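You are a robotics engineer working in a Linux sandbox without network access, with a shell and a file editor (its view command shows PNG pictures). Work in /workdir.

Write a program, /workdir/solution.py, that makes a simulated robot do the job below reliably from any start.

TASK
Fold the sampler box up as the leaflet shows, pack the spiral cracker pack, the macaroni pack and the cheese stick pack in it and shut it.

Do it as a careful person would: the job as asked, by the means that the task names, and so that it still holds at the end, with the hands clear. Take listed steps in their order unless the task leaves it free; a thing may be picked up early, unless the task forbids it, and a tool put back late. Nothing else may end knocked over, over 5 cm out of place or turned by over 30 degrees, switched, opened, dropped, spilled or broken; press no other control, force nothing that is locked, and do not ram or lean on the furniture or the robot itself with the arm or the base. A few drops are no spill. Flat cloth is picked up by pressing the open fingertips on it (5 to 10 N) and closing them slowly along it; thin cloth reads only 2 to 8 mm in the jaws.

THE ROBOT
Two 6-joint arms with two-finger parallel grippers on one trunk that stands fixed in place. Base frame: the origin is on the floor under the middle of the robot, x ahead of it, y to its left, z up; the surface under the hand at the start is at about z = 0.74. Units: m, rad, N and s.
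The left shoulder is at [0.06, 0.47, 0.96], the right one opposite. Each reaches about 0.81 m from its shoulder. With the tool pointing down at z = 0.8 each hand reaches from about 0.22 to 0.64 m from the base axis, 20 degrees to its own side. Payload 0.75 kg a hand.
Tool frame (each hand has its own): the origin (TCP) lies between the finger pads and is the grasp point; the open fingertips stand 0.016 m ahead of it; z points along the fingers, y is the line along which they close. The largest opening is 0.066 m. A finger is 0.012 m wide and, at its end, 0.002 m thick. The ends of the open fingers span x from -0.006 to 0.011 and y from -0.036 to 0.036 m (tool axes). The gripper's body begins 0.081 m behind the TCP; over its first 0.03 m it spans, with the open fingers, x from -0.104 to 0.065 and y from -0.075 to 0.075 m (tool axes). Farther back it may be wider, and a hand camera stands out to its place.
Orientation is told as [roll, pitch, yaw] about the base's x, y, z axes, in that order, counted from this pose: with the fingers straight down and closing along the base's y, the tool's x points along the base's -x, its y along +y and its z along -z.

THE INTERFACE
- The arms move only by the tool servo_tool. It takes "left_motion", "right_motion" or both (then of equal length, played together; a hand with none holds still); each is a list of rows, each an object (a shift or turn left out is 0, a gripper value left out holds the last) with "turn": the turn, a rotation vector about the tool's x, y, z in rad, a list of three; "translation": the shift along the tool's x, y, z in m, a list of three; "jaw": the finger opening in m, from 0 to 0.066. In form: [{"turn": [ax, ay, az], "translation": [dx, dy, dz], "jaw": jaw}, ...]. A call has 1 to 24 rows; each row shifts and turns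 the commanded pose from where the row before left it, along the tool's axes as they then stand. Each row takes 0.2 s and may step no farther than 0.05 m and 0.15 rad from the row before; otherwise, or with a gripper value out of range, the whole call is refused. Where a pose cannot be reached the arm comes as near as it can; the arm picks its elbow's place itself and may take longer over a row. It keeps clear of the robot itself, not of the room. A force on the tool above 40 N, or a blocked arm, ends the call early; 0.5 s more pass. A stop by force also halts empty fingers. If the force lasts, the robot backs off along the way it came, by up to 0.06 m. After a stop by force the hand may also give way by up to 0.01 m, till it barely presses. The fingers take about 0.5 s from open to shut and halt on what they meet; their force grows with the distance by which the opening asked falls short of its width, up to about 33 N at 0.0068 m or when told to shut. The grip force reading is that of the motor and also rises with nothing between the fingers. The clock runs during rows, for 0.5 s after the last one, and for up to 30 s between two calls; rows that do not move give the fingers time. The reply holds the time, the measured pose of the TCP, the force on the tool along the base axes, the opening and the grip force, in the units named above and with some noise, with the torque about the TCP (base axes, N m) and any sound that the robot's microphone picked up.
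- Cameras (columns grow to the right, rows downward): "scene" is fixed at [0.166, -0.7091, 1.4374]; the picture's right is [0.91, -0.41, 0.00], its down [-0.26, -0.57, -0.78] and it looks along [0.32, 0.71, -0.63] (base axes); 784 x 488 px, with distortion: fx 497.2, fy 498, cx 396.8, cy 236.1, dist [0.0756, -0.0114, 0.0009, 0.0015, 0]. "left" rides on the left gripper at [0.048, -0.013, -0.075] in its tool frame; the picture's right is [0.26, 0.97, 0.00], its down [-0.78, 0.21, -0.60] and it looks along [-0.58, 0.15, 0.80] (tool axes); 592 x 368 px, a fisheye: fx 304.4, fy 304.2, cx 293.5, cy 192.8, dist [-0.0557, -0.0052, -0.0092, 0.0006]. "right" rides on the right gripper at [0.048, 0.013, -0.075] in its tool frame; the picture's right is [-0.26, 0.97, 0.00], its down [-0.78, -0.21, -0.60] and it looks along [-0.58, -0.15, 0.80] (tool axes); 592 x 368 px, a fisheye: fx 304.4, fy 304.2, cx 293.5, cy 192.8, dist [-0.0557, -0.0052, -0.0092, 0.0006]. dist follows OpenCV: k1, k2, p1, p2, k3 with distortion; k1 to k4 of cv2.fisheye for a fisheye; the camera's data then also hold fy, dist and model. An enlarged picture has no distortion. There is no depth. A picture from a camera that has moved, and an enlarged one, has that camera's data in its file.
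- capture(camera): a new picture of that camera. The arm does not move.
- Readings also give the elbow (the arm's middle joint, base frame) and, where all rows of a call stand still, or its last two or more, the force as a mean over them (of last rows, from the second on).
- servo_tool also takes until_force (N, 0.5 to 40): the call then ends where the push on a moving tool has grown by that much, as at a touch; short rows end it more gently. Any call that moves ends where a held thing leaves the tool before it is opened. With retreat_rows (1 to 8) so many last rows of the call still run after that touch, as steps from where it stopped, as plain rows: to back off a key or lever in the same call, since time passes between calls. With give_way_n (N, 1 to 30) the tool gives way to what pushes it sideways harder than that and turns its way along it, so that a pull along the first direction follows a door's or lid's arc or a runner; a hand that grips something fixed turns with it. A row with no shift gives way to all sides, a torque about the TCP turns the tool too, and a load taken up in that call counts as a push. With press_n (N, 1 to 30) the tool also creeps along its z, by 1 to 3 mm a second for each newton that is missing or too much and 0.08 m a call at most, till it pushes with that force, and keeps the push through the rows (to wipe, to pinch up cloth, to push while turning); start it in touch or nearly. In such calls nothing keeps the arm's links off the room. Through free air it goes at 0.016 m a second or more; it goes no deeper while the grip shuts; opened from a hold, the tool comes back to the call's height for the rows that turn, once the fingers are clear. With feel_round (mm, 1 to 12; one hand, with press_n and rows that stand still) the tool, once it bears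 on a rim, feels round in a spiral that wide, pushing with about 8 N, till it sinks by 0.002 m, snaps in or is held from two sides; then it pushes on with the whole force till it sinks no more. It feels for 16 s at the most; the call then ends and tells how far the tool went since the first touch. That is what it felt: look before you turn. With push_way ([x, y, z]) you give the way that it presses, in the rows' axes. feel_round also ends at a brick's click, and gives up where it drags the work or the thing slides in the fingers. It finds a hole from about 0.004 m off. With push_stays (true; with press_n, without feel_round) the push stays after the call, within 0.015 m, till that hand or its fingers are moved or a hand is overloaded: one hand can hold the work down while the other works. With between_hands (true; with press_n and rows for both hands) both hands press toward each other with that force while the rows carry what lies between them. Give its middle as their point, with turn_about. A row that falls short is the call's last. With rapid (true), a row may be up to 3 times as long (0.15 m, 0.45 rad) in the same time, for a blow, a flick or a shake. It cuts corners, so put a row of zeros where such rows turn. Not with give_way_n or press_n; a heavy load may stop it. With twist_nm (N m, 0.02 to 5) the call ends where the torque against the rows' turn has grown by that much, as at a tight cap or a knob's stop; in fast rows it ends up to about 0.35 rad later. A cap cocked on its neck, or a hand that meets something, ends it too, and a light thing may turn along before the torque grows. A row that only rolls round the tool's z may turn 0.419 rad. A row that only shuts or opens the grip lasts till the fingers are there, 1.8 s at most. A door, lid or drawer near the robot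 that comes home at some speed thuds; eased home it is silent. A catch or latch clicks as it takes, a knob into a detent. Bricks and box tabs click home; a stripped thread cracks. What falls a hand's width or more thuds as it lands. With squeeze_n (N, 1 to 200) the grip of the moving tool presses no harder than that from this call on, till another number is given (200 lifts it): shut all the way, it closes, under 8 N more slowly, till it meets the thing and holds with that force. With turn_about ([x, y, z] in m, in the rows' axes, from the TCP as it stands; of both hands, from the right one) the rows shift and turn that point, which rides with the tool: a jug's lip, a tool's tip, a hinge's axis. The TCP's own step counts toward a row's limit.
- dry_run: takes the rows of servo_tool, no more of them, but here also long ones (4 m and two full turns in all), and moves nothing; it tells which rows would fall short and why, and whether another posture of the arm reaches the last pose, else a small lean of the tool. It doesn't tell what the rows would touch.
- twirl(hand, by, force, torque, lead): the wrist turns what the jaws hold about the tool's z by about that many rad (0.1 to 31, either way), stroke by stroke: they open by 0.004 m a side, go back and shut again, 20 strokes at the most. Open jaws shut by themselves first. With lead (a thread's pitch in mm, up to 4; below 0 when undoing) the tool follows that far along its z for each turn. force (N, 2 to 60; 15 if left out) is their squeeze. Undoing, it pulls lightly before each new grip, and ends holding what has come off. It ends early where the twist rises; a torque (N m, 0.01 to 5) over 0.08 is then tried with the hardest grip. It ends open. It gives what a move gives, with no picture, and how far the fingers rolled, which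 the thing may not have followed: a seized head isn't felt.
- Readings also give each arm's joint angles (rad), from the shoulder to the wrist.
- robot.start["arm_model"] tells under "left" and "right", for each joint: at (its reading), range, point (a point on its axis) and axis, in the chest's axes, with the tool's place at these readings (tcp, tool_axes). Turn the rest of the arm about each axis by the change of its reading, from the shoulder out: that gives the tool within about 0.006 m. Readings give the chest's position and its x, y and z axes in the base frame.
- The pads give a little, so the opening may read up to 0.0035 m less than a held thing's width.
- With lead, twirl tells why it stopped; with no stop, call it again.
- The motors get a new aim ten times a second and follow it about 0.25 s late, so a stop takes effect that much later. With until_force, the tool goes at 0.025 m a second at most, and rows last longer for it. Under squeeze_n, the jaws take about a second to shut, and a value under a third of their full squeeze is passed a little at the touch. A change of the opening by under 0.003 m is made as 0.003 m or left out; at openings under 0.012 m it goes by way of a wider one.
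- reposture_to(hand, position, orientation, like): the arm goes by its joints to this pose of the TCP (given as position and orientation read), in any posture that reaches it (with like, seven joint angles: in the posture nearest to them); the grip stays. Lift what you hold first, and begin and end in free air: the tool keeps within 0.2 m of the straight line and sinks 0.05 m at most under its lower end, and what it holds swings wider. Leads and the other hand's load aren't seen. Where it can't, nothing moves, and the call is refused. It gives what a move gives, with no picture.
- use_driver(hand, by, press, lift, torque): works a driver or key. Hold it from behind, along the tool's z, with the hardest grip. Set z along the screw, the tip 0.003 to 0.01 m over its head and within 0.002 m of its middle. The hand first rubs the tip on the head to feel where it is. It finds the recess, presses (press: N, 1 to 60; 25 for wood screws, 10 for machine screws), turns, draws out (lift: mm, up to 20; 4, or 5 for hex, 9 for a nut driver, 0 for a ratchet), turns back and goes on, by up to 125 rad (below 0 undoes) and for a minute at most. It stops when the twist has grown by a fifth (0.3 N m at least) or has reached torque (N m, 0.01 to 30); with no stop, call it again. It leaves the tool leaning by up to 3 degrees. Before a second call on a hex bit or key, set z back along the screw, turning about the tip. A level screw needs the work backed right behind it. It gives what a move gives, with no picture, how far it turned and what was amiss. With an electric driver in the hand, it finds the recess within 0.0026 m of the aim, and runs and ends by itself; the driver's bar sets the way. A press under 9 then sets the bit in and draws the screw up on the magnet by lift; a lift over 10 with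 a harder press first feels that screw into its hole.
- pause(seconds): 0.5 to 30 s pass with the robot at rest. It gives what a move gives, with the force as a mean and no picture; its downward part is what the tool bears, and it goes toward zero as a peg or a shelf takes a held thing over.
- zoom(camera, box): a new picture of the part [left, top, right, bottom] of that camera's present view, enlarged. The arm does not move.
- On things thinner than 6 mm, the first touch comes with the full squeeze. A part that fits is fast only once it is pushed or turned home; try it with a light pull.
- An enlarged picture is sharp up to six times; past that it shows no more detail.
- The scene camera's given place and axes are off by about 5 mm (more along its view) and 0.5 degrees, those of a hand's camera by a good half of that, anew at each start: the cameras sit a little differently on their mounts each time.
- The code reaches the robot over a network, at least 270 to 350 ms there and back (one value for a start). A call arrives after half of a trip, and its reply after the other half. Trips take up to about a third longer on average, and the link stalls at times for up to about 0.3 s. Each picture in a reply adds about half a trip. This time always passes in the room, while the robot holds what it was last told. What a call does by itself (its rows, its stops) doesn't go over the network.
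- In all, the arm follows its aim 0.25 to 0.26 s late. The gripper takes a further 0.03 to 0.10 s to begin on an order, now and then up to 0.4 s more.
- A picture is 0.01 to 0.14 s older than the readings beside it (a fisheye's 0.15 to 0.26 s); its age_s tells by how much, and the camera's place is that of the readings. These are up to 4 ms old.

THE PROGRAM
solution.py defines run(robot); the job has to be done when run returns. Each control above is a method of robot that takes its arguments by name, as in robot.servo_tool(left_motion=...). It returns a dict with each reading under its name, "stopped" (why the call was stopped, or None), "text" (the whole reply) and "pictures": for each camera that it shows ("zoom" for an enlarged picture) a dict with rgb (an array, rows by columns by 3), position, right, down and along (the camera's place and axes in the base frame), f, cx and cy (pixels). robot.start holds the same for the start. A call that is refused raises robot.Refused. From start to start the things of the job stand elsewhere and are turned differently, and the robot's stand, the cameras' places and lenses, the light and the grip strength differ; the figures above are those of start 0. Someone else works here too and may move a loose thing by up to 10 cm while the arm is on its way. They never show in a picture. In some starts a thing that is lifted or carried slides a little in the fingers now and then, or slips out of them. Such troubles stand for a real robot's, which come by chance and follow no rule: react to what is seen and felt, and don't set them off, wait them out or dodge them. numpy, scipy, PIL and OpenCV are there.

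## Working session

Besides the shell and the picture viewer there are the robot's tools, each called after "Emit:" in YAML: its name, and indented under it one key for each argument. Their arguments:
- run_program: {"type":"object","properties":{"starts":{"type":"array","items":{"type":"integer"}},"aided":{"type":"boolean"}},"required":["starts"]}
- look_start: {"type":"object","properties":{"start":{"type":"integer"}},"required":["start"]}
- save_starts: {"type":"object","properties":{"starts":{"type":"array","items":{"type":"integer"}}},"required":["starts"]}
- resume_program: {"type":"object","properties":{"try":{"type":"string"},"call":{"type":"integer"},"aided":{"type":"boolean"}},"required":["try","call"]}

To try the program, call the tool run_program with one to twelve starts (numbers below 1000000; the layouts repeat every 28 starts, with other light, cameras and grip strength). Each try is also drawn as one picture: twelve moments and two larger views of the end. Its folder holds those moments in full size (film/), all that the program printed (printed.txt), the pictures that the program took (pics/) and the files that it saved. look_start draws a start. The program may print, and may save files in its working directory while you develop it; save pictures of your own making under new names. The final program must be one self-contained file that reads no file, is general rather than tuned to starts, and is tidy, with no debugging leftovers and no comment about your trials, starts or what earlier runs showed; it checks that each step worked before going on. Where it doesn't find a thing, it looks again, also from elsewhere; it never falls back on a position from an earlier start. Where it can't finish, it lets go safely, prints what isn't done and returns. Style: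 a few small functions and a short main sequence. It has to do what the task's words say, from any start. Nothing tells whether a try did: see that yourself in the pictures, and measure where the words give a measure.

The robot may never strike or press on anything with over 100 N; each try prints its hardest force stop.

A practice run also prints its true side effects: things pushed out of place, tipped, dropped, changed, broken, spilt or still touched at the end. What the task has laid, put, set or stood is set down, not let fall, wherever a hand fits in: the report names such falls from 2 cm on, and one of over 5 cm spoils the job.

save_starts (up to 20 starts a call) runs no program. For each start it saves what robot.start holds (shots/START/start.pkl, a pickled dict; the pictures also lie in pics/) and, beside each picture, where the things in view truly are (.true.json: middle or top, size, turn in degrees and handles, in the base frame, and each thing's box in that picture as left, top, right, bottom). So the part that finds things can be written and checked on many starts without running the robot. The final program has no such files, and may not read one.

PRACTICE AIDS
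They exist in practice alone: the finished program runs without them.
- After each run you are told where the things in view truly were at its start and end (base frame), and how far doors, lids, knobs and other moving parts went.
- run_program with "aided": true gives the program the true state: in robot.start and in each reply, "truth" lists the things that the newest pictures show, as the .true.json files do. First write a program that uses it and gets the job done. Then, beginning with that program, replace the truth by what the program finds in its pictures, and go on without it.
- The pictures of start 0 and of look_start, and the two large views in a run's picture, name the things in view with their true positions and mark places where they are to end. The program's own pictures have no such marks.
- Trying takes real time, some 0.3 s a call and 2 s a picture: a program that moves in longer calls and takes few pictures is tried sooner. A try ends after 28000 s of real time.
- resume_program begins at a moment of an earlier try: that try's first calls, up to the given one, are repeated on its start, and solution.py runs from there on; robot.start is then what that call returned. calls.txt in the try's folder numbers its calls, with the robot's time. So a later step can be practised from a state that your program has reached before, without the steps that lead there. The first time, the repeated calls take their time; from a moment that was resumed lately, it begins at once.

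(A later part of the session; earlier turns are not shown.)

```bash
cd /workdir; d=$(ls -d runs/* | tail -1); cat $d/printed.txt; ls $d/pics | head -20
```

```text
['stopped', 'text', 'time_s', 'left_position', 'left_orientation', 'left_ft_force', 'left_wrist_torque', 'left_gripper_width', 'left_grasp_force', 'left_joint angles', 'left_elbow', 'right_position', 'right_orientation', 'right_ft_force', 'right_wrist_torque', 'right_gripper_width', 'right_grasp_force', 'right_joint angles', 'right_elbow', 'chest position', 'chest axes', 'truth', 'pictures', 'arm_model']
<class 'list'> ['sampler box', 'spiral cracker pack', 'sampler box inside', 'macaroni pack', 'cheese stick pack', 'sampler box right back ear', 'sampler box right lid wing', 'sampler box right side', 'sampler box inner wall', 'sampler box right front ear', 'sampler box wall top', 'sampler box back wall', 'sampler box front wall', 'sampler box lid', 'sampler box lid flap', 'sampler box leaflet']
0.0 left [0.4128 0.2604 1.0384] [ 0.012  0.019 -0.002] [-0.8, 0.4, -0.1] 0.066 None ['scene', 'right', 'left']
1.1 left [0.4133 0.2605 1.0382] [ 0.012  0.016 -0.001] [1.4, 0.1, 1.0] 0.066 None None
2.4 left [0.4133 0.2605 1.0381] [ 0.012  0.016 -0.001] [1.8, 0.0, 1.5] 0.066 None None
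3.6 left [0.4132 0.2605 1.038 ] [ 0.012  0.016 -0.001] [1.7, -1.2, 1.7] 0.066 None None
time_s: 3.6
left_position: [0.4132, 0.2605, 1.038]
left_orientation: [0.012, 0.016, -0.001]
left_ft_force: [1.7, -1.2, 1.7]
left_mean force: [2.02, -1.07, 1.25]
left_wrist_torque: [0.04, 0.05, -0.02]
left_gripper_width: 0.066
left_grasp_force: 0.0
left_joint angles: [0.536, 0.188, 0.0, 1.401, -0.002, 1.573, 0.532]
left_elbow: [0.1591, 0.4109, 1.244]
right_position: [0.333, -0.1151, 1.0312]
right_orientation: [-0.017, 0.016, 0.005]
right_ft_force: [0.5, 0.1, -0.5]
right_mean force: [1.04, 0.97, 0.53]
right_wrist_torque: [0.0, 0.05, -0.01]
right_gripper_width: 0.066
right_grasp_force: 0.0
right_joint angles: [0.915, 0.325, 0.0, 1.227, 0.002, 1.613, 0.908]
right_elbow: [0.153, -0.3489, 1.2249]
left joints allow a turn about the tool's z of: [3.491, -2.443]
chest position: [0.0002, 0.0001, 0.96]
chest axes: [[1.0, 0.0, 0.0], [0.0, 1.0, 0.0], [0.0, 0.0, 1.0]]
0.002 4.6 left [0.4138 0.2602 1.038 ] [ 0.01   0.014 -0.001] [3.2, -1.7, 2.0] 0.066 None None
0.002 5.6 left [0.4135 0.2606 1.0341] [ 0.01   0.014 -0.001] [3.6, -0.7, 2.3] 0.066 None None
0.002 6.7 left [0.4136 0.2604 1.0333] [ 0.01   0.012 -0.002] [3.8, -1.9, 2.1] 0.066 None None
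0.002 7.7 left [0.414  0.2603 1.0323] [ 0.009  0.012 -0.002] [4.1, -1.5, 2.8] 0.066 None None
-0.002 8.7 left [0.4137 0.2604 1.0322] [ 0.01   0.012 -0.002] [2.1, -1.1, 0.6] 0.066 None None
-0.002 9.7 left [0.4126 0.2609 1.0322] [ 0.012  0.018 -0.002] [0.7, 0.7, -0.6] 0.066 None None
-0.002 10.7 left [0.4116 0.2617 1.0326] [ 0.016  0.023 -0.002] [-1.5, 1.6, -2.7] 0.066 None None
-0.002 11.8 left [0.4111 0.2619 1.0338] [ 0.017  0.026 -0.002] [-2.2, 1.2, -2.5] 0.066 None None
-0.002 12.8 left [0.4108 0.2621 1.0347] [ 0.019  0.028 -0.002] [-1.5, 1.3, -1.8] 0.066 None None
0.05 13.8 left [0.4129 0.2609 0.9961] [ 0.005  0.005 -0.002] [0.3, 0.0, 2.0] 0.066 None None
-0.05 14.8 left [0.4124 0.2608 1.0336] [ 0.017  0.025 -0.002] [-0.7, 0.6, -1.9] 0.066 None None
0.05 15.8 left [0.4129 0.2607 0.9962] [ 0.005  0.005 -0.002] [0.3, -0.3, 2.7] 0.066 None None
0.002 16.9 left [0.4127 0.2609 0.994 ] [ 0.007  0.007 -0.001] [0.8, -0.2, 1.5] 0.066 None None
0.002 17.9 left [0.4116 0.2617 0.9924] [ 0.009  0.01  -0.003] [1.7, -0.7, 3.3] 0.066 None None
0.002 18.9 left [0.4122 0.2641 0.9909] [ 0.01   0.012 -0.003] [2.8, -1.5, 1.4] 0.066 None None
0.002 19.9 left [0.4119 0.2651 0.9903] [ 0.011  0.014 -0.004] [3.0, -1.4, 0.8] 0.066 None None
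-0.002 21.0 left [0.4118 0.2653 0.9902] [ 0.011  0.014 -0.004] [3.4, -2.8, 1.2] 0.066 None None
-0.002 22.0 left [0.4118 0.2654 0.9902] [ 0.011  0.014 -0.004] [0.7, -0.3, 0.1] 0.066 None None
-0.002 23.0 left [0.4117 0.2654 0.9902] [ 0.012  0.016 -0.002] [-3.1, 2.7, -1.6] 0.066 None None
-0.002 24.0 left [0.4113 0.2645 0.9909] [0.012 0.015 0.   ] [-4.6, 2.5, -1.3] 0.066 None None
-0.002 25.0 left [0.4114 0.2628 0.9915] [ 0.012  0.014 -0.002] [-4.8, 2.9, -1.8] 0.066 None None
0.05 26.1 left [0.4132 0.3098 0.9897] [0.012 0.021 0.003] [5.4, -2.5, 1.8] 0.066 None None
-0.05 27.1 left [0.4101 0.2618 0.9916] [ 0.012  0.014 -0.007] [-4.0, 3.0, -1.3] 0.066 None None
0.002 28.1 left [0.4106 0.2614 0.992 ] [ 0.012  0.014 -0.004] [-2.2, 1.8, -0.5] 0.066 None None
0.002 29.1 left [0.4107 0.2611 0.9919] [0.011 0.012 0.   ] [3.0, -0.9, 1.8] 0.066 None None
0.002 30.1 left [0.4085 0.2613 0.989 ] [0.014 0.018 0.   ] [4.3, -1.4, 1.2] 0.066 None None
0.002 31.2 left [0.4072 0.2617 0.9868] [0.018 0.023 0.   ] [6.4, -2.6, 0.1] 0.066 None None
-0.002 32.2 left [0.4067 0.2615 0.9866] [0.018 0.023 0.   ] [1.9, 0.4, -1.7] 0.066 None None
-0.002 33.2 left [0.4066 0.2614 0.9872] [0.018 0.023 0.   ] [-2.5, 2.1, -1.4] 0.066 None None
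-0.002 34.2 left [0.4082 0.2603 0.9896] [0.014 0.018 0.   ] [-4.5, 2.3, -1.7] 0.066 None None
-0.002 35.2 left [0.4096 0.2596 0.9904] [0.012 0.014 0.   ] [-5.7, 2.3, -2.2] 0.066 None None
-0.002 36.3 left [0.4107 0.2587 0.9901] [ 0.012  0.014 -0.003] [-5.6, 3.5, -1.3] 0.066 None None
0.05 37.3 left [0.3677 0.258  0.9887] [ 0.016  0.019 -0.005] [4.5, -2.7, 1.5] 0.066 None None
-0.05 38.3 left [0.4116 0.26   0.9904] [0.011 0.017 0.002] [-3.9, 2.8, -1.7] 0.066 None None
41.1 left [0.4131 0.2591 0.9903] [0.011 0.017 0.   ] [-5.1, 2.4, -0.8] 0.066 None None
{'stopped': None, 'text': 'left hand would fall short: row 2 (row 2: joint 2 at its end (1 is at the shoulder); short by 0.291 m and 0.0 rad; no clear posture reaches the last pose from here)', 'left hand would fall short': 'row 2 (row 2: joint 2 at its end (1 is at the shoulder); short by 0.291 m and 0.0 rad; no clear posture reaches the last pose from here)', 'truth': [{'name': 'sampler box', 'centre': [0.502, 0.015, 0.741], 'size': [0.173, 0.163, 0.003], 'yaw': 178.0, 'tilt': 0, 'foot_top_z': [0.74, 0.743]}, {'name': 'spiral cracker pack', 'centre': [0.637, 0.355, 0.754], 'size': [0.038, 0.105, 0.028], 'yaw': -7.0, 'tilt': 0, 'foot_top_z': [0.74, 0.768]}, {'name': 'sampler box inside', 'top': [0.502, 0.014, 0.743], 'size': [0.146, 0.126], 'yaw': 178.0}, {'name': 'macaroni pack', 'centre': [0.499, 0.334, 0.754], 'size': [0.038, 0.105, 0.028], 'yaw': 33.0, 'tilt': 0, 'foot_top_z': [0.74, 0.768]}, {'name': 'cheese stick pack', 'centre': [0.508, -0.405, 0.754], 'size': [0.038, 0.105, 0.028], 'yaw': -83.0, 'tilt': 0, 'foot_top_z': [0.74, 0.768]}, {'name': 'sampler box inner wall', 'centre': [0.506, 0.18, 0.741], 'handles': [[0.507, 0.197, 0.741]], 'moves': 'turns', 'axis': [1.0, -0.03, 0.0], 'pivot': [0.506, 0.155, 0.741], 'now':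 -0.0, 'shut_open': [90.0, 0.0]}, {'name': 'sampler box right front ear', 'centre': [0.393, 0.126, 0.741], 'handles': [[0.398, 0.148, 0.741]], 'moves': 'turns', 'axis': [1.0, -0.03, 0.0], 'pivot': [0.391, 0.097, 0.741], 'now': -0.0, 'shut_open': [90.0, 0.0]}, {'name': 'sampler box wall top', 'centre': [0.506, 0.152, 0.741], 'moves': 'turns', 'axis': [1.0, -0.03, 0.0], 'pivot': [0.505, 0.148, 0.741], 'now': -0.0, 'shut_open': [90.0, 0.0]}, {'name': 'sampler box right back ear', 'centre': [0.387, -0.088, 0.741], 'handles': [[0.391, -0.11, 0.741]], 'moves': 'turns', 'axis': [-1.0, 0.03, 0.0], 'pivot': [0.387, -0.06, 0.741], 'now': 0.0, 'shut_open': [90.0, 0.0]}, {'name': 'sampler box front wall', 'centre': [0.505, 0.123, 0.741], 'moves': 'turns', 'axis': [1.0, -0.03, 0.0], 'pivot': [0.504, 0.097, 0.741], 'now': -0.0, 'shut_open': [90.0, 0.0]}, {'name': 'sampler box right lid wing', 'centre': [0.395, -0.194, 0.741], 'handles': [[0.379, -0.206, 0.741]], 'moves': 'turns', 'axis': [0.03, 1.0, 0.0], 'pivot': [0.414, -0.192, 0.741], 'now': 0.0, 'shut_open': [90.0, 0.0]}, {'name': 'sampler box right side', 'centre': [0.39, 0.018, 0.741], 'moves': 'turns', 'axis': [0.03, 1.0, 0.0], 'pivot': [0.415, 0.018, 0.741], 'now': 0.0, 'shut_open': [90.0, 0.0]}, {'name': 'sampler box back wall', 'centre': [0.499, -0.092, 0.741], 'moves': 'turns', 'axis': [-1.0, 0.03, 0.0], 'pivot': [0.5, -0.066, 0.741], 'now': -0.0, 'shut_open': [90.0, 0.0]}, {'name': 'sampler box lid', 'centre': [0.496, -0.194, 0.741], 'moves': 'turns', 'axis': [-1.0, 0.03, 0.0], 'pivot': [0.498, -0.117, 0.741], 'now': 0.0, 'shut_open': [90.0, 0.0]}, {'name': 'sampler box left front ear', 'centre': [0.617, 0.12, 0.741], 'handles': [[0.607, 0.143, 0.741]], 'moves': 'turns', 'axis': [1.0, -0.03, 0.0], 'pivot': [0.617, 0.091, 0.741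], 'now': -0.0, 'shut_open': [90.0, 0.0]}, {'name': 'sampler box lid flap', 'centre': [0.494, -0.291, 0.741], 'handles': [[0.493, -0.305, 0.741]], 'moves': 'turns', 'axis': [-1.0, 0.03, 0.0], 'pivot': [0.494, -0.27, 0.741], 'now': 0.0, 'shut_open': [90.0, 0.0]}], 'pictures': {}}
000_left.json
000_left.png
000_right.json
000_right.png
000_scene.json
000_scene.png
```

```bash
cd /workdir
cat > dev/lib0.py <<'E'
import numpy as np, pickle, cv2
from scipy.spatial.transform import Rotation as Rot
np.set_printoptions(precision=4, suppress=True, linewidth=200)
DOWN=np.diag([-1.,1,-1])
def log(*a):
    with open('log.txt','a') as f: print(*a,file=f)
def rpy2R(o): return Rot.from_euler('xyz',o).as_matrix()@DOWN
def R2rpy(R): return Rot.from_matrix(R@DOWN.T).as_euler('xyz')
def rv2R(v): return Rot.from_rotvec(v).as_matrix()
def R2rv(R): return Rot.from_matrix(R).as_rotvec()
def unit(v): v=np.asarray(v,float); return v/np.linalg.norm(v)
def frame(z,y):
    z=unit(z); y=np.asarray(y,float); y=unit(y-z*(y@z)); return np.column_stack([np.cross(y,z),y,z])
A=lambda *a: np.array(a,float)
class Bot:
    def __init__(s,robot):
        s.robot=robot; s.r=robot.start; s.n=0
        s.cmd={h:s.pose(h) for h in('left','right')}
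    def pose(s,h): return np.array(s.r[h+'_position']), rpy2R(s.r[h+'_orientation'])
    def force(s,h): return np.array(s.r[h+'_ft_force'])
    def truth(s): return {t['name'].replace('sampler box ',''):t for t in s.r.get('truth',[])}
    def angles(s): return {k:t['now'] for k,t in s.truth().items() if 'now' in t}
    def rows(s,h,way,step,rstep):
        p,R=s.cmd[h]; out=[]
        for w in way:
            p1,R1=w[0],w[1]; jaw=w[2] if len(w)>2 else None
            rv=R2rv(R.T@R1); n=int(max(1,np.ceil(np.linalg.norm(p1-p)/step),np.ceil(np.linalg.norm(rv)/rstep)))
            for i in range(1,n+1): out.append((p+(p1-p)*i/n,R@rv2R(rv*i/n),jaw))
            p,R=p1,R1
        return out
    def go(s,step=0.03,rstep=0.12,kw={},**ways):
        rows={h:s.rows(h,w,step,rstep) for h,w in ways.items()}
        n=max(len(v) for v in rows.values())
        for h in rows: rows[h]+=[rows[h][-1]]*(n-len(rows[h]))
        for k in range(0,n,24):
            arg={}
            for h in rows:
                p,R=s.cmd[h]; m=[]
                for p1,R1,jaw in rows[h][k:k+24]:
                    row={'translation':(R.T@(p1-p)).tolist(),'turn':R2rv(R.T@R1).tolist()}
                    if jaw is not None: row['jaw']=float(jaw)
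                    m.append(row); p,R=p1,R1
                s.cmd[h]=(p,R); arg[h+'_motion']=m
            s.r=s.robot.servo_tool(**arg,**kw); s.n+=1
            if s.r['stopped']:
                log('STOP',s.r['stopped'])
                for h in rows: s.cmd[h]=s.pose(h)
                break
        return s.r
    def settle(s,h,p,R,tol=0.0012,n=4):
        for i in range(n):
            q,Q=s.pose(h); e=p-q; er=R2rv(R@Q.T)
            if np.linalg.norm(e)<tol and np.linalg.norm(er)<0.015: break
            c,C=s.cmd[h]; s.go(**{h:[(c+e,rv2R(er)@C)]})
    def show(s,tag,*hs):
        for h in hs:
            p,R=s.pose(h); c,C=s.cmd[h]
            log(f"{s.n} {tag} t={s.r['time_s']:.0f} {h[0]} p={p} c-p={np.round((c-p)*1e3,1)} dR={np.round(np.degrees(R2rv(C@R.T)),1)} F={s.force(h)} w={s.r[h+'_gripper_width']}")
    def cap(s,c,name=None):
        s.r=s.robot.capture(camera=c); s.n+=1; p=s.r['pictures'][c]
        if name: pickle.dump({'pic':p,'r':{k:v for k,v in s.r.items() if k!='pictures'}},open(name+'.pkl','wb'))
        return p
    def zoom(s,c,box,name=None):
        s.r=s.robot.zoom(camera=c,box=[int(round(b)) for b in box]); s.n+=1; p=s.r['pictures']['zoom']
        if name: pickle.dump({'pic':p,'r':{k:v for k,v in s.r.items() if k!='pictures'}},open(name+'.pkl','wb'))
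        return p
    def zoom_at(s,P,size,name=None):
        cam=s.scene; u=project(cam,np.array([P]))[0]; d=(P-cam['position'])@cam['along']; h=size/d*cam['f']/2
        return s.zoom('scene',[max(0,u[0]-h*1.6),max(0,u[1]-h),min(784,u[0]+h*1.6),min(488,u[1]+h)],name)
def camR(c): return np.column_stack([c['right'],c['down'],c['along']])
def project(c,P):
    X=(np.asarray(P)-c['position'])@camR(c); m=c.get('model'); k=c.get('dist')
    if m=='fisheye':
        r=np.hypot(X[:,0],X[:,1])+1e-12; t=np.arctan2(r,X[:,2]); t2=t*t
        d=t*(1+t2*(k[0]+t2*(k[1]+t2*(k[2]+t2*k[3]))))/r; x,y=X[:,0]*d,X[:,1]*d
    else:
        x,y=X[:,0]/X[:,2],X[:,1]/X[:,2]
        if m:
            r2=x*x+y*y; d=1+r2*(k[0]+r2*(k[1]+r2*k[4]))
            x,y=x*d+2*k[2]*x*y+k[3]*(r2+2*x*x),y*d+k[2]*(r2+2*y*y)+2*k[3]*x*y
    return np.column_stack([c['f']*x+c['cx'],c.get('fy',c['f'])*y+c['cy']])
E
cat dev/lib0.py > solution.py; cat >> solution.py <<'E'
def run(robot):
    b=Bot(robot); b.scene=robot.start['pictures']['scene']
    cam=b.scene['position']
    P=A(0.42,-0.25,0.92); v=unit(P-cam)
    # finger side views: tool z perpendicular to the view
    z=unit(A(0,0,-1)-v*(v@A(0,0,-1))); s=np.cross(z,v)
    log(v,z,s)
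    R1=frame(z,-s if s[0]>0 else s)
    b.go(right=[(P,R1,0.066)],left=[(A(0.35,0.4,1.05),DOWN)]); b.show('a','right')
    b.zoom_at(P-z*0.05,0.2,'g1')
    b.go(right=[(P,R1,0.0)]*3); b.zoom_at(P-z*0.05,0.2,'g2'); b.zoom_at(P-z*0.01,0.07,'g2b');b.cap('right','h0')
    R2=frame(z,v)
    b.go(right=[(P,R2,0.0)]); b.show('b','right'); b.zoom_at(P-z*0.07,0.24,'g3'); b.zoom_at(P-z*0.01,0.07,'g3b')
    # look straight down with the left camera
    b.go(right=[(A(0.3,-0.45,1.05),DOWN,0.066)])
    Rl=rpy2R([0,0.5,0])
    b.go(left=[(A(0.40,0.1,1.02),Rl)]); b.show('c','left')
    p=b.cap('left','h1'); log(p['along'],p['position'])
    b.zoom_at(A(0.5,0.08,0.74),0.22,'s1');b.zoom_at(A(0.5,-0.18,0.74),0.24,'s2')
    b.go(left=[(A(0.40,0.1,1.02),Rl,0.0)]*3); b.cap('left','h2')
E
```

```text
(no output)
```

Emit:
run_program:
  starts: [0]

```text
start 0: the program ran to its end; ended at 21 s after 16 calls; force stops 0; side effects: none; picture: runs/005_start0/film.png
truly, at the start (base frame, m): sampler box middle [0.502, 0.015, 0.741], turned 178.0 degrees; spiral cracker pack middle [0.637, 0.355, 0.754], turned -7.0 degrees; sampler box inside top [0.502, 0.014, 0.743], turned 178.0 degrees; macaroni pack middle [0.499, 0.334, 0.754], turned 33.0 degrees; cheese stick pack middle [0.508, -0.405, 0.754], turned -83.0 degrees; sampler box right back ear middle [0.387, -0.088, 0.741], turned to 0.0 degrees (shut 90.0, open 0.0); sampler box right lid wing middle [0.395, -0.194, 0.741], turned to 0.0 degrees (shut 90.0, open 0.0); sampler box right side middle [0.39, 0.018, 0.741], turned to 0.0 degrees (shut 90.0, open 0.0); sampler box inner wall middle [0.506, 0.18, 0.741], turned to -0.0 degrees (shut 90.0, open 0.0); sampler box right front ear middle [0.393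, 0.126, 0.741], turned to -0.0 degrees (shut 90.0, open 0.0); sampler box wall top middle [0.506, 0.152, 0.741], turned to -0.0 degrees (shut 90.0, open 0.0); sampler box back wall middle [0.499, -0.092, 0.741], turned to -0.0 degrees (shut 90.0, open 0.0); sampler box front wall middle [0.505, 0.123, 0.741], turned to -0.0 degrees (shut 90.0, open 0.0); sampler box lid middle [0.496, -0.194, 0.741], turned to 0.0 degrees (shut 90.0, open 0.0); sampler box lid flap middle [0.494, -0.291, 0.741], turned to 0.0 degrees (shut 90.0, open 0.0); sampler box leaflet middle [0.689, -0.097, 0.89], turned -91.0 degrees
truly, at the end (base frame, m): sampler box middle [0.502, 0.015, 0.741], turned 178.0 degrees; spiral cracker pack middle [0.637, 0.355, 0.754], turned -7.0 degrees; cheese stick pack middle [0.508, -0.405, 0.754], turned -83.0 degrees; sampler box right front ear middle [0.393, 0.126, 0.741], turned to -0.0 degrees (shut 90.0, open 0.0); sampler box right side middle [0.39, 0.018, 0.741], turned to 0.0 degrees (shut 90.0, open 0.0); sampler box front wall middle [0.505, 0.123, 0.741], turned to -0.0 degrees (shut 90.0, open 0.0); sampler box wall top middle [0.506, 0.152, 0.741], turned to -0.0 degrees (shut 90.0, open 0.0); sampler box inner wall middle [0.506, 0.18, 0.741], turned to -0.0 degrees (shut 90.0, open 0.0); sampler box right back ear middle [0.387, -0.088, 0.741], turned to 0.0 degrees (shut 90.0, open 0.0); sampler box back wall middle [0.499, -0.092, 0.741], turned to -0.0 degrees (shut 90.0, open 0.0); sampler box left side middle [0.614, 0.012, 0.741], turned to 0.0 degrees (shut 90.0, open 0.0); sampler box leaflet middle [0.689, -0.097, 0.89], turned -91.0 degrees; sampler box lid flap middle [0.494, -0.291, 0.741], turned to 0.0 degrees (shut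 90.0, open 0.0); sampler box left back ear middle [0.611, -0.094, 0.741], turned to 0.0 degrees (shut 90.0, open 0.0); sampler box right lid wing middle [0.395, -0.194, 0.741], turned to 0.0 degrees (shut 90.0, open 0.0); sampler box lid middle [0.496, -0.194, 0.741], turned to 0.0 degrees (shut 90.0, open 0.0)
truly, parts that move: sampler box right back ear turns from 90 (shut) to 0 (open) degrees: 0 at the start, 0 to 0 on the way, 0 at the end; sampler box right lid wing turns from 90 (shut) to 0 (open) degrees: 0 at the start, 0 to 0 on the way, 0 at the end; sampler box right side turns from 90 (shut) to 0 (open) degrees: 0 at the start, 0 to 0 on the way, 0 at the end; sampler box inner wall turns from 90 (shut) to 0 (open) degrees: -0 at the start, -0 to -0 on the way, -0 at the end; sampler box right front ear turns from 90 (shut) to 0 (open) degrees: -0 at the start, -0 to -0 on the way, -0 at the end; sampler box wall top turns from 90 (shut) to 0 (open) degrees: -0 at the start, -0 to -0 on the way, -0 at the end; sampler box back wall turns from 90 (shut) to 0 (open) degrees: -0 at the start, -0 to -0 on the way, -0 at the end; sampler box front wall turns from 90 (shut) to 0 (open) degrees: -0 at the start, -0 to -0 on the way, -0 at the end
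```

```bash
cd /workdir; cat > dev/m.py <<'E'
#!/usr/bin/env python3
# montage of the last run's pics: m.py [-r run] [-c cols] [-w width] idx...
import sys,glob,os
from PIL import Image, ImageDraw
a=sys.argv[1:]; run=sorted(glob.glob('/workdir/runs/*'),key=os.path.getmtime)[-1]; cols=2; w=784
while a and a[0].startswith('-'):
    k=a.pop(0); v=a.pop(0)
    if k=='-r': run=glob.glob(f'/workdir/runs/{int(v):03d}_*')[0] if v.isdigit() else v
    if k=='-c': cols=int(v)
    if k=='-w': w=int(v)
fs=sorted(glob.glob(run+'/pics/*.png'))
fs=[f for f in fs if not os.path.basename(f).startswith('000')]
if a:
    sel=[]
    for x in a:
        if ':' in x:
            i,j=x.split(':'); sel+=fs[int(i or 0):int(j) if j else None]
        else: sel.append(fs[int(x)])
    fs=sel
h=int(w*488/784); rows=(len(fs)+cols-1)//cols
W=Image.new('RGB',(w*cols,h*rows))
for i,f in enumerate(fs):
    im=Image.open(f); k=min(w/im.size[0],h/im.size[1]); im=im.resize((int(im.size[0]*k),int(im.size[1]*k)),Image.LANCZOS)
    ImageDraw.Draw(im).text((4,4),os.path.basename(f),fill=(255,0,0)); W.paste(im,(i%cols*w,i//cols*h))
W.save('/workdir/pics/m.png'); print(run,len(fs))
E
chmod +x dev/m.py; d=$(ls -d runs/* | tail -1); ls $d; cat $d/log.txt; dev/m.py -c 2
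```

```text
calls.txt
film
film.png
g1.pkl
g2.pkl
g2b.pkl
g3.pkl
g3b.pkl
h0.pkl
h1.pkl
h2.pkl
log.txt
pics
printed.txt
s1.pkl
s2.pkl
solution.py
[ 0.3447  0.623  -0.7021] [-0.3399 -0.6144 -0.712 ] [ 0.875  -0.4841  0.    ]
1 a t=3 r p=[ 0.4185 -0.2475  0.9211] c-p=[ 1.5 -2.5 -1.1] dR=[-0.5  0.1 -0.1] F=[-7.4 -6.7  0.1] w=0.066
7 b t=10 r p=[ 0.4199 -0.2477  0.9204] c-p=[ 0.1 -2.3 -0.4] dR=[-0.7 -0.4 -0.6] F=[-1.4  0.1  0.8] w=0.0
11 c t=17 l p=[0.3988 0.1204 1.0223] c-p=[  1.2 -20.4  -2.3] dR=[ 0.4  2.5 -0.2] F=[-5.3  4.  -1.7] w=0.066
[ 0.1709  0.1404 -0.9753] [0.3875 0.1078 1.1121]
/workdir/runs/005_start0 10
```

View /workdir/pics/m.png

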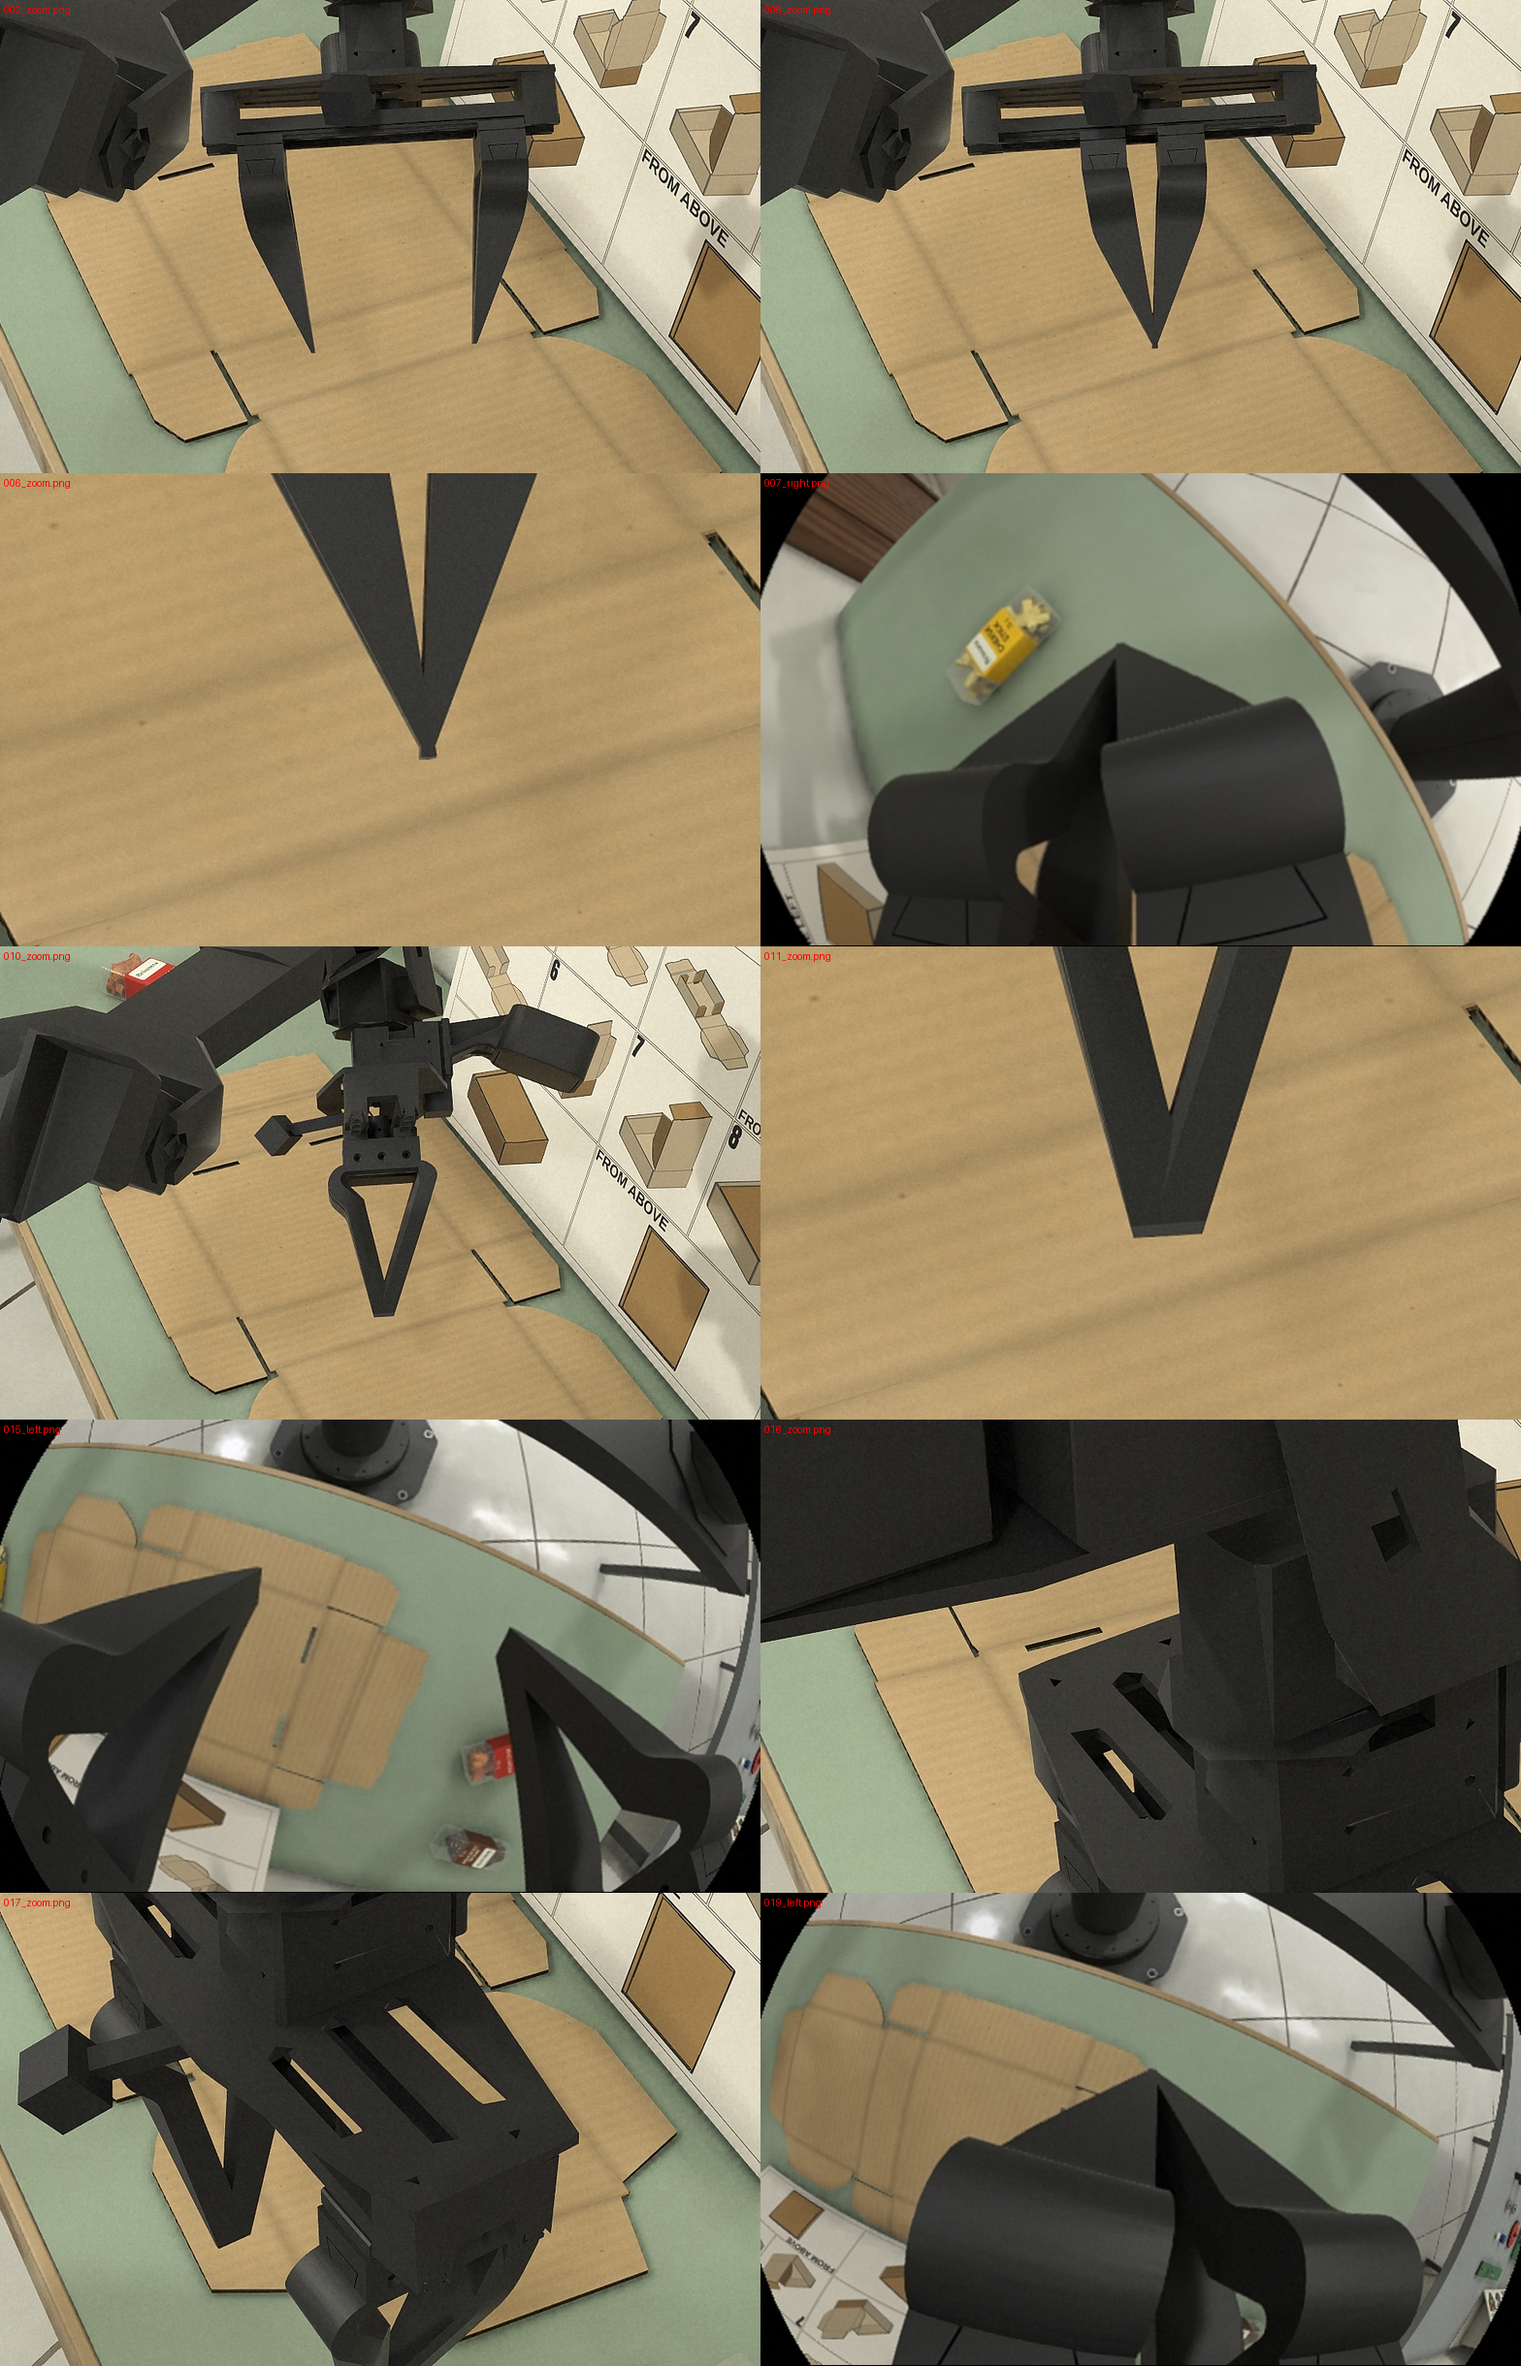

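```bash
cd /workdir; cat > dev/rect.py <<'E'
import sys,json; sys.path.insert(0,'dev')
from lib0 import *
from PIL import Image
import glob
# average pivots in the box frame over all starts
acc={}
for s in range(28):
    for c in ['scene','left','right']:
        T={t['name']:t for t in json.load(open(f'shots/{s}/pics/000_{c}.true.json'))['things']}
        if 'sampler box' not in T or 'sampler box lid flap' not in T or 'sampler box inner wall' not in T: continue
        d=np.array(T['sampler box inner wall']['pivot'])-T['sampler box lid flap']['pivot']; a=np.arctan2(d[1],d[0])-np.pi/2
        R=rv2R([0,0,a]); o=np.array(T['sampler box']['centre'])
        for n,t in T.items():
            if 'pivot' in t:
                acc.setdefault(n,[]).append(np.r_[R.T@(t['pivot']-o),R.T@(t['centre']-o),R.T@(t.get('handles',[o])[0]-o)])
for n,v in acc.items(): print(n[12:].ljust(18),len(v),np.round(np.mean(v,0)*1000,1))
c=json.load(open('runs/003_start0/pics/005_zoom.json')); c={k:np.array(v) if isinstance(v,list) else v for k,v in c.items()}
im=np.array(Image.open('runs/003_start0/pics/005_zoom.png').convert('RGB'))
a=np.arctan2(0.425,0.012)-np.pi/2; R=rv2R([0,0,a]); o=A(0.502,0.015,0.743)
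k=3.0
v,u=np.meshgrid(np.arange(-345,215,1/k),np.arange(-150,150,1/k))
P=np.stack([u.ravel(),v.ravel(),0*u.ravel()],1)/1000@R.T+o
px=project(c,P).astype(np.float32).reshape(*u.shape,2)
out=cv2.remap(im,px[...,0],px[...,1],cv2.INTER_CUBIC)
for x in range(-340,215,20):
    cv2.line(out,(int((x+345)*k),0),(int((x+345)*k),12),(255,255,255),1); cv2.putText(out,str(x),(int((x+345)*k)-14,25),0,0.4,(255,255,255))
for y in range(-140,150,20):
    cv2.line(out,(0,int((y+150)*k)),(12,int((y+150)*k)),(255,255,255),1); cv2.putText(out,str(y),(14,int((y+150)*k)+4),0,0.4,(255,255,255))
Image.fromarray(out).save('pics/t.png')
E
python3 dev/rect.py
```

```text
right back ear     51 [-112.7  -78.4    0.  -111.9 -106.9    0.  -107.6 -128.7    0. ]
right lid wing     54 [ -82.  -209.4    0.  -101.5 -212.6    0.  -116.9 -224.4    0. ]
right side         45 [ -86.5   -0.1    0.  -112.2   -0.1    0.     0.     0.     0. ]
inner wall         54 [ -0.1 139.5   0.   -0.1 164.5   0.   -0.1 181.7   0. ]
right front ear    42 [-112.9   78.3    0.  -112.1  107.5    0.  -107.8  130.1    0. ]
wall top           39 [ -0.  132.5   0.    0.1 136.2   0.    0.    0.    0. ]
back wall          54 [   0.   -81.7    0.     0.  -107.4    0.     0.     0.     0. ]
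front wall         33 [  0.1  81.5   0.    0.1 107.4   0.    0.    0.    0. ]
lid                54 [  -0.1 -132.6    0.    -0.  -209.4    0.     0.     0.     0. ]
lid flap           54 [  -0.1 -285.7    0.     0.1 -306.7    0.     0.1 -320.6    0. ]
left lid wing      45 [  82.1 -209.3    0.   101.7 -212.5    0.   116.9 -224.5    0. ]
left back ear      33 [ 112.8  -78.2    0.   112.  -106.8    0.   101.8 -128.7    0. ]
left front ear     15 [112.8  78.5   0.  111.9 107.6   0.  101.8 130.3   0. ]
left side          12 [ 86.4  -0.    0.  112.3  -0.    0.    0.    0.    0. ]
```

View /workdir/pics/t.png

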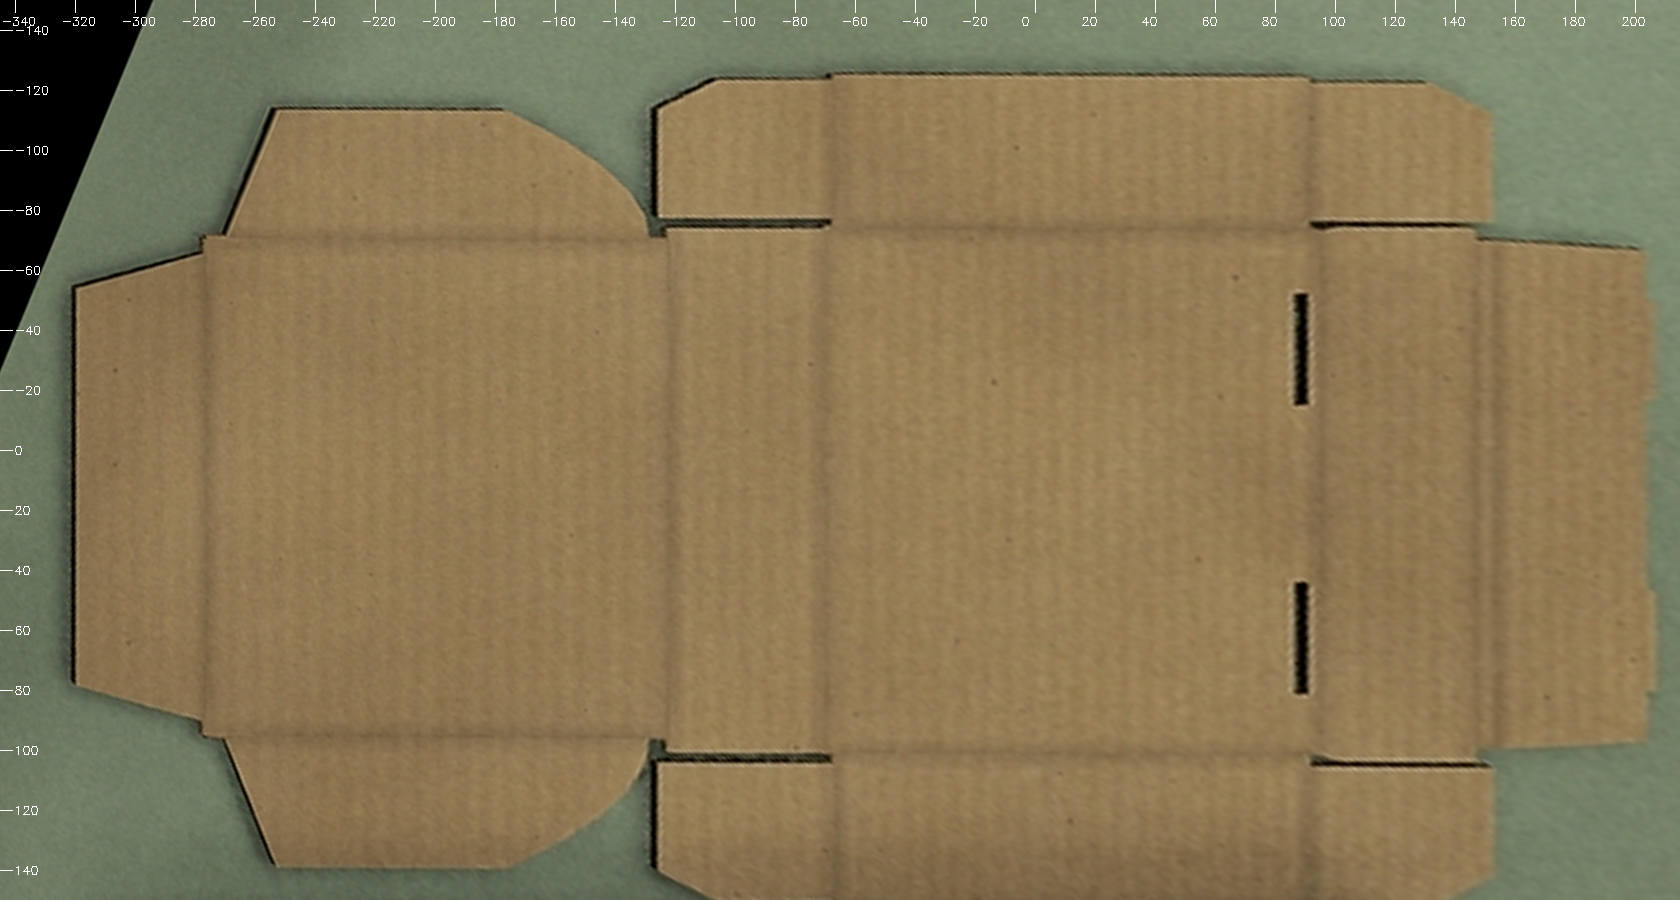

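```bash
cd /workdir
cat > dev/col.py <<'E'
import sys,json; sys.path.insert(0,'dev')
from lib0 import *
for s in range(0,28):
    d=pickle.load(open(f'shots/{s}/start.pkl','rb'))
    T={t['name']:t for t in json.load(open(f'shots/{s}/pics/000_scene.true.json'))['things']}
    o=np.array(T['sampler box']['centre']); R=rv2R([0,0,np.radians(T['sampler box']['yaw']-180)])
    line=f'{s:2d}'
    for cn in ['scene','left','right']:
        c=d['pictures'][cn]; im=cv2.blur(c['rgb'].astype(np.float32),(3,3))
        def samp(P):
            u=np.round(project(c,P)).astype(int); ok=(u[:,0]>=0)&(u[:,0]<im.shape[1])&(u[:,1]>=0)&(u[:,1]<im.shape[0])
            v=im[u[ok,1],u[ok,0]]; v=v[v.max(1)>70]
            if len(v)<5: return np.full(3,np.nan)
            return np.median(np.column_stack([np.log(v[:,0]/v[:,1]),np.log(v[:,2]/v[:,1]),v[:,1]]),0)
        g=np.random.rand(500,3)
        card=samp((g*[0.12,0.35,0]+[-0.06,-0.24,0])@R.T+o)
        tab=samp(np.r_[g*[0.15,0.2,0]+[0,0.22,0]+o,g*[0.15,0.2,0]+[0,-0.55,0]+o])
        line+=f' | tab {tab[0]:5.2f} {tab[1]:5.2f} {tab[2]:3.0f} d {card[0]-tab[0]:5.2f} {card[1]-tab[1]:5.2f} {card[2]/tab[2]:.2f}'
    print(line)
E
python3 dev/col.py
```

```text
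 0 | tab -0.10 -0.22 126 d  0.27 -0.17 1.06 | tab -0.10 -0.19 128 d  0.27 -0.16 1.01 | tab  0.00 -0.20 107 d  0.17 -0.17 1.16
 1 | tab -0.10 -0.17 122 d  0.29 -0.16 0.95 | tab -0.09 -0.18 150 d  0.28 -0.16 0.99 | tab -0.13 -0.16 126 d  0.28 -0.17 0.96
 2 | tab -0.04 -0.21 125 d  0.29 -0.17 0.89 | tab -0.13 -0.14 141 d  0.27 -0.18 0.89 | tab -0.09 -0.18 137 d  0.28 -0.17 0.91
 3 | tab -0.07 -0.14 137 d  0.28 -0.16 0.96 | tab -0.04 -0.23 127 d  0.26 -0.16 1.03 | tab -0.11 -0.16 156 d  0.24 -0.17 1.09
 4 | tab  0.01 -0.32 113 d  0.29 -0.17 0.93 | tab -0.04 -0.30 102 d  0.29 -0.17 0.92 | tab -0.05 -0.29 111 d  0.28 -0.17 0.97
 5 | tab -0.14 -0.13 116 d  0.29 -0.17 0.90 | tab -0.16 -0.13 135 d  0.28 -0.16 0.99 | tab -0.15 -0.12 120 d  0.28 -0.18 0.88
 6 | tab -0.10 -0.18 147 d  0.26 -0.17 0.92 | tab -0.04 -0.18 177 d  0.25 -0.17 0.98 | tab -0.09 -0.15 176 d  0.25 -0.18 0.92
 7 | tab -0.14 -0.17 127 d  0.28 -0.16 0.98 | tab -0.10 -0.17 153 d  0.26 -0.17 1.02 | tab -0.09 -0.16 156 d  0.25 -0.16 0.96
 8 | tab -0.06 -0.22 138 d  0.26 -0.17 0.92 | tab -0.01 -0.22 138 d  0.25 -0.17 1.05 | tab -0.06 -0.21 178 d  0.25 -0.17 0.94
 9 | tab -0.06 -0.24  98 d  0.29 -0.17 1.01 | tab  0.03 -0.27 118 d  0.27 -0.17 1.00 | tab -0.02 -0.24 128 d  0.26 -0.17 1.05
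10 | tab -0.13 -0.13 121 d  0.28 -0.16 1.00 | tab -0.15 -0.11 118 d  0.27 -0.16 1.11 | tab -0.16 -0.10 146 d  0.26 -0.16 0.99
11 | tab -0.04 -0.19 109 d  0.29 -0.17 0.91 | tab -0.06 -0.18 150 d  0.26 -0.17 1.04 | tab -0.03 -0.20 173 d  0.25 -0.18 0.94
12 | tab -0.06 -0.28 110 d  0.28 -0.17 0.90 | tab -0.05 -0.25 132 d  0.27 -0.16 1.04 | tab -0.05 -0.25 136 d  0.23 -0.16 1.01
13 | tab -0.14 -0.15 153 d  0.29 -0.16 0.89 | tab -0.14 -0.13 132 d  0.26 -0.17 0.99 | tab -0.18 -0.10 126 d  0.27 -0.18 0.96
14 | tab -0.04 -0.27 110 d  0.29 -0.16 0.98 | tab -0.08 -0.21 131 d  0.28 -0.16 0.89 | tab -0.08 -0.24 129 d  0.28 -0.18 0.82
15 | tab -0.05 -0.23 103 d  0.29 -0.16 1.03 | tab -0.04 -0.22 122 d  0.28 -0.17 0.91 | tab -0.03 -0.21 123 d  0.28 -0.17 1.00
16 | tab -0.10 -0.18 157 d  0.27 -0.18 0.84 | tab -0.01 -0.21 154 d  0.25 -0.18 0.94 | tab -0.06 -0.18 200 d  0.25 -0.17 0.89
17 | tab -0.01 -0.21 106 d  0.29 -0.17 0.97 | tab -0.06 -0.19 128 d  0.28 -0.16 1.01 | tab -0.08 -0.15 140 d  0.26 -0.17 0.98
18 | tab -0.08 -0.21 117 d  0.29 -0.17 0.69 | tab -0.02 -0.19 126 d  0.28 -0.18 0.83 | tab -0.02 -0.22 130 d  0.27 -0.17 0.84
19 | tab -0.09 -0.19 130 d  0.28 -0.16 0.92 | tab -0.10 -0.18 130 d  0.28 -0.16 0.92 | tab -0.05 -0.22 124 d  0.26 -0.17 0.98
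20 | tab -0.14 -0.13 117 d  0.28 -0.15 1.05 | tab -0.12 -0.14 120 d  0.28 -0.16 1.03 | tab -0.13 -0.13 154 d  0.28 -0.15 0.98
21 | tab -0.18 -0.12 160 d  0.26 -0.18 0.82 | tab -0.16 -0.11 139 d  0.27 -0.17 0.96 | tab -0.12 -0.12 144 d  0.26 -0.18 0.89
22 | tab -0.11 -0.19 111 d  0.29 -0.16 0.94 | tab -0.10 -0.18 123 d  0.29 -0.17 0.86 | tab -0.09 -0.20 125 d  0.27 -0.17 1.06
23 | tab -0.09 -0.16 144 d  0.27 -0.16 0.93 | tab -0.05 -0.18 133 d  0.26 -0.18 0.96 | tab -0.10 -0.13 164 d  0.26 -0.17 0.92
24 | tab -0.05 -0.22 142 d  0.27 -0.17 0.94 | tab -0.01 -0.24 146 d  0.26 -0.19 0.92 | tab  0.01 -0.20 178 d  0.25 -0.18 0.92
25 | tab -0.10 -0.20 135 d  0.28 -0.19 0.77 | tab -0.08 -0.18 132 d  0.27 -0.17 0.98 | tab -0.03 -0.23 142 d  0.28 -0.19 0.79
26 | tab -0.11 -0.15 130 d  0.27 -0.16 0.94 | tab -0.09 -0.16 136 d  0.27 -0.17 0.94 | tab -0.13 -0.15 138 d  0.26 -0.17 1.00
27 | tab -0.08 -0.19 129 d  0.26 -0.16 1.06 | tab -0.05 -0.17 152 d  0.25 -0.16 1.08 | tab -0.03 -0.21 135 d  0.26 -0.18 0.96
```

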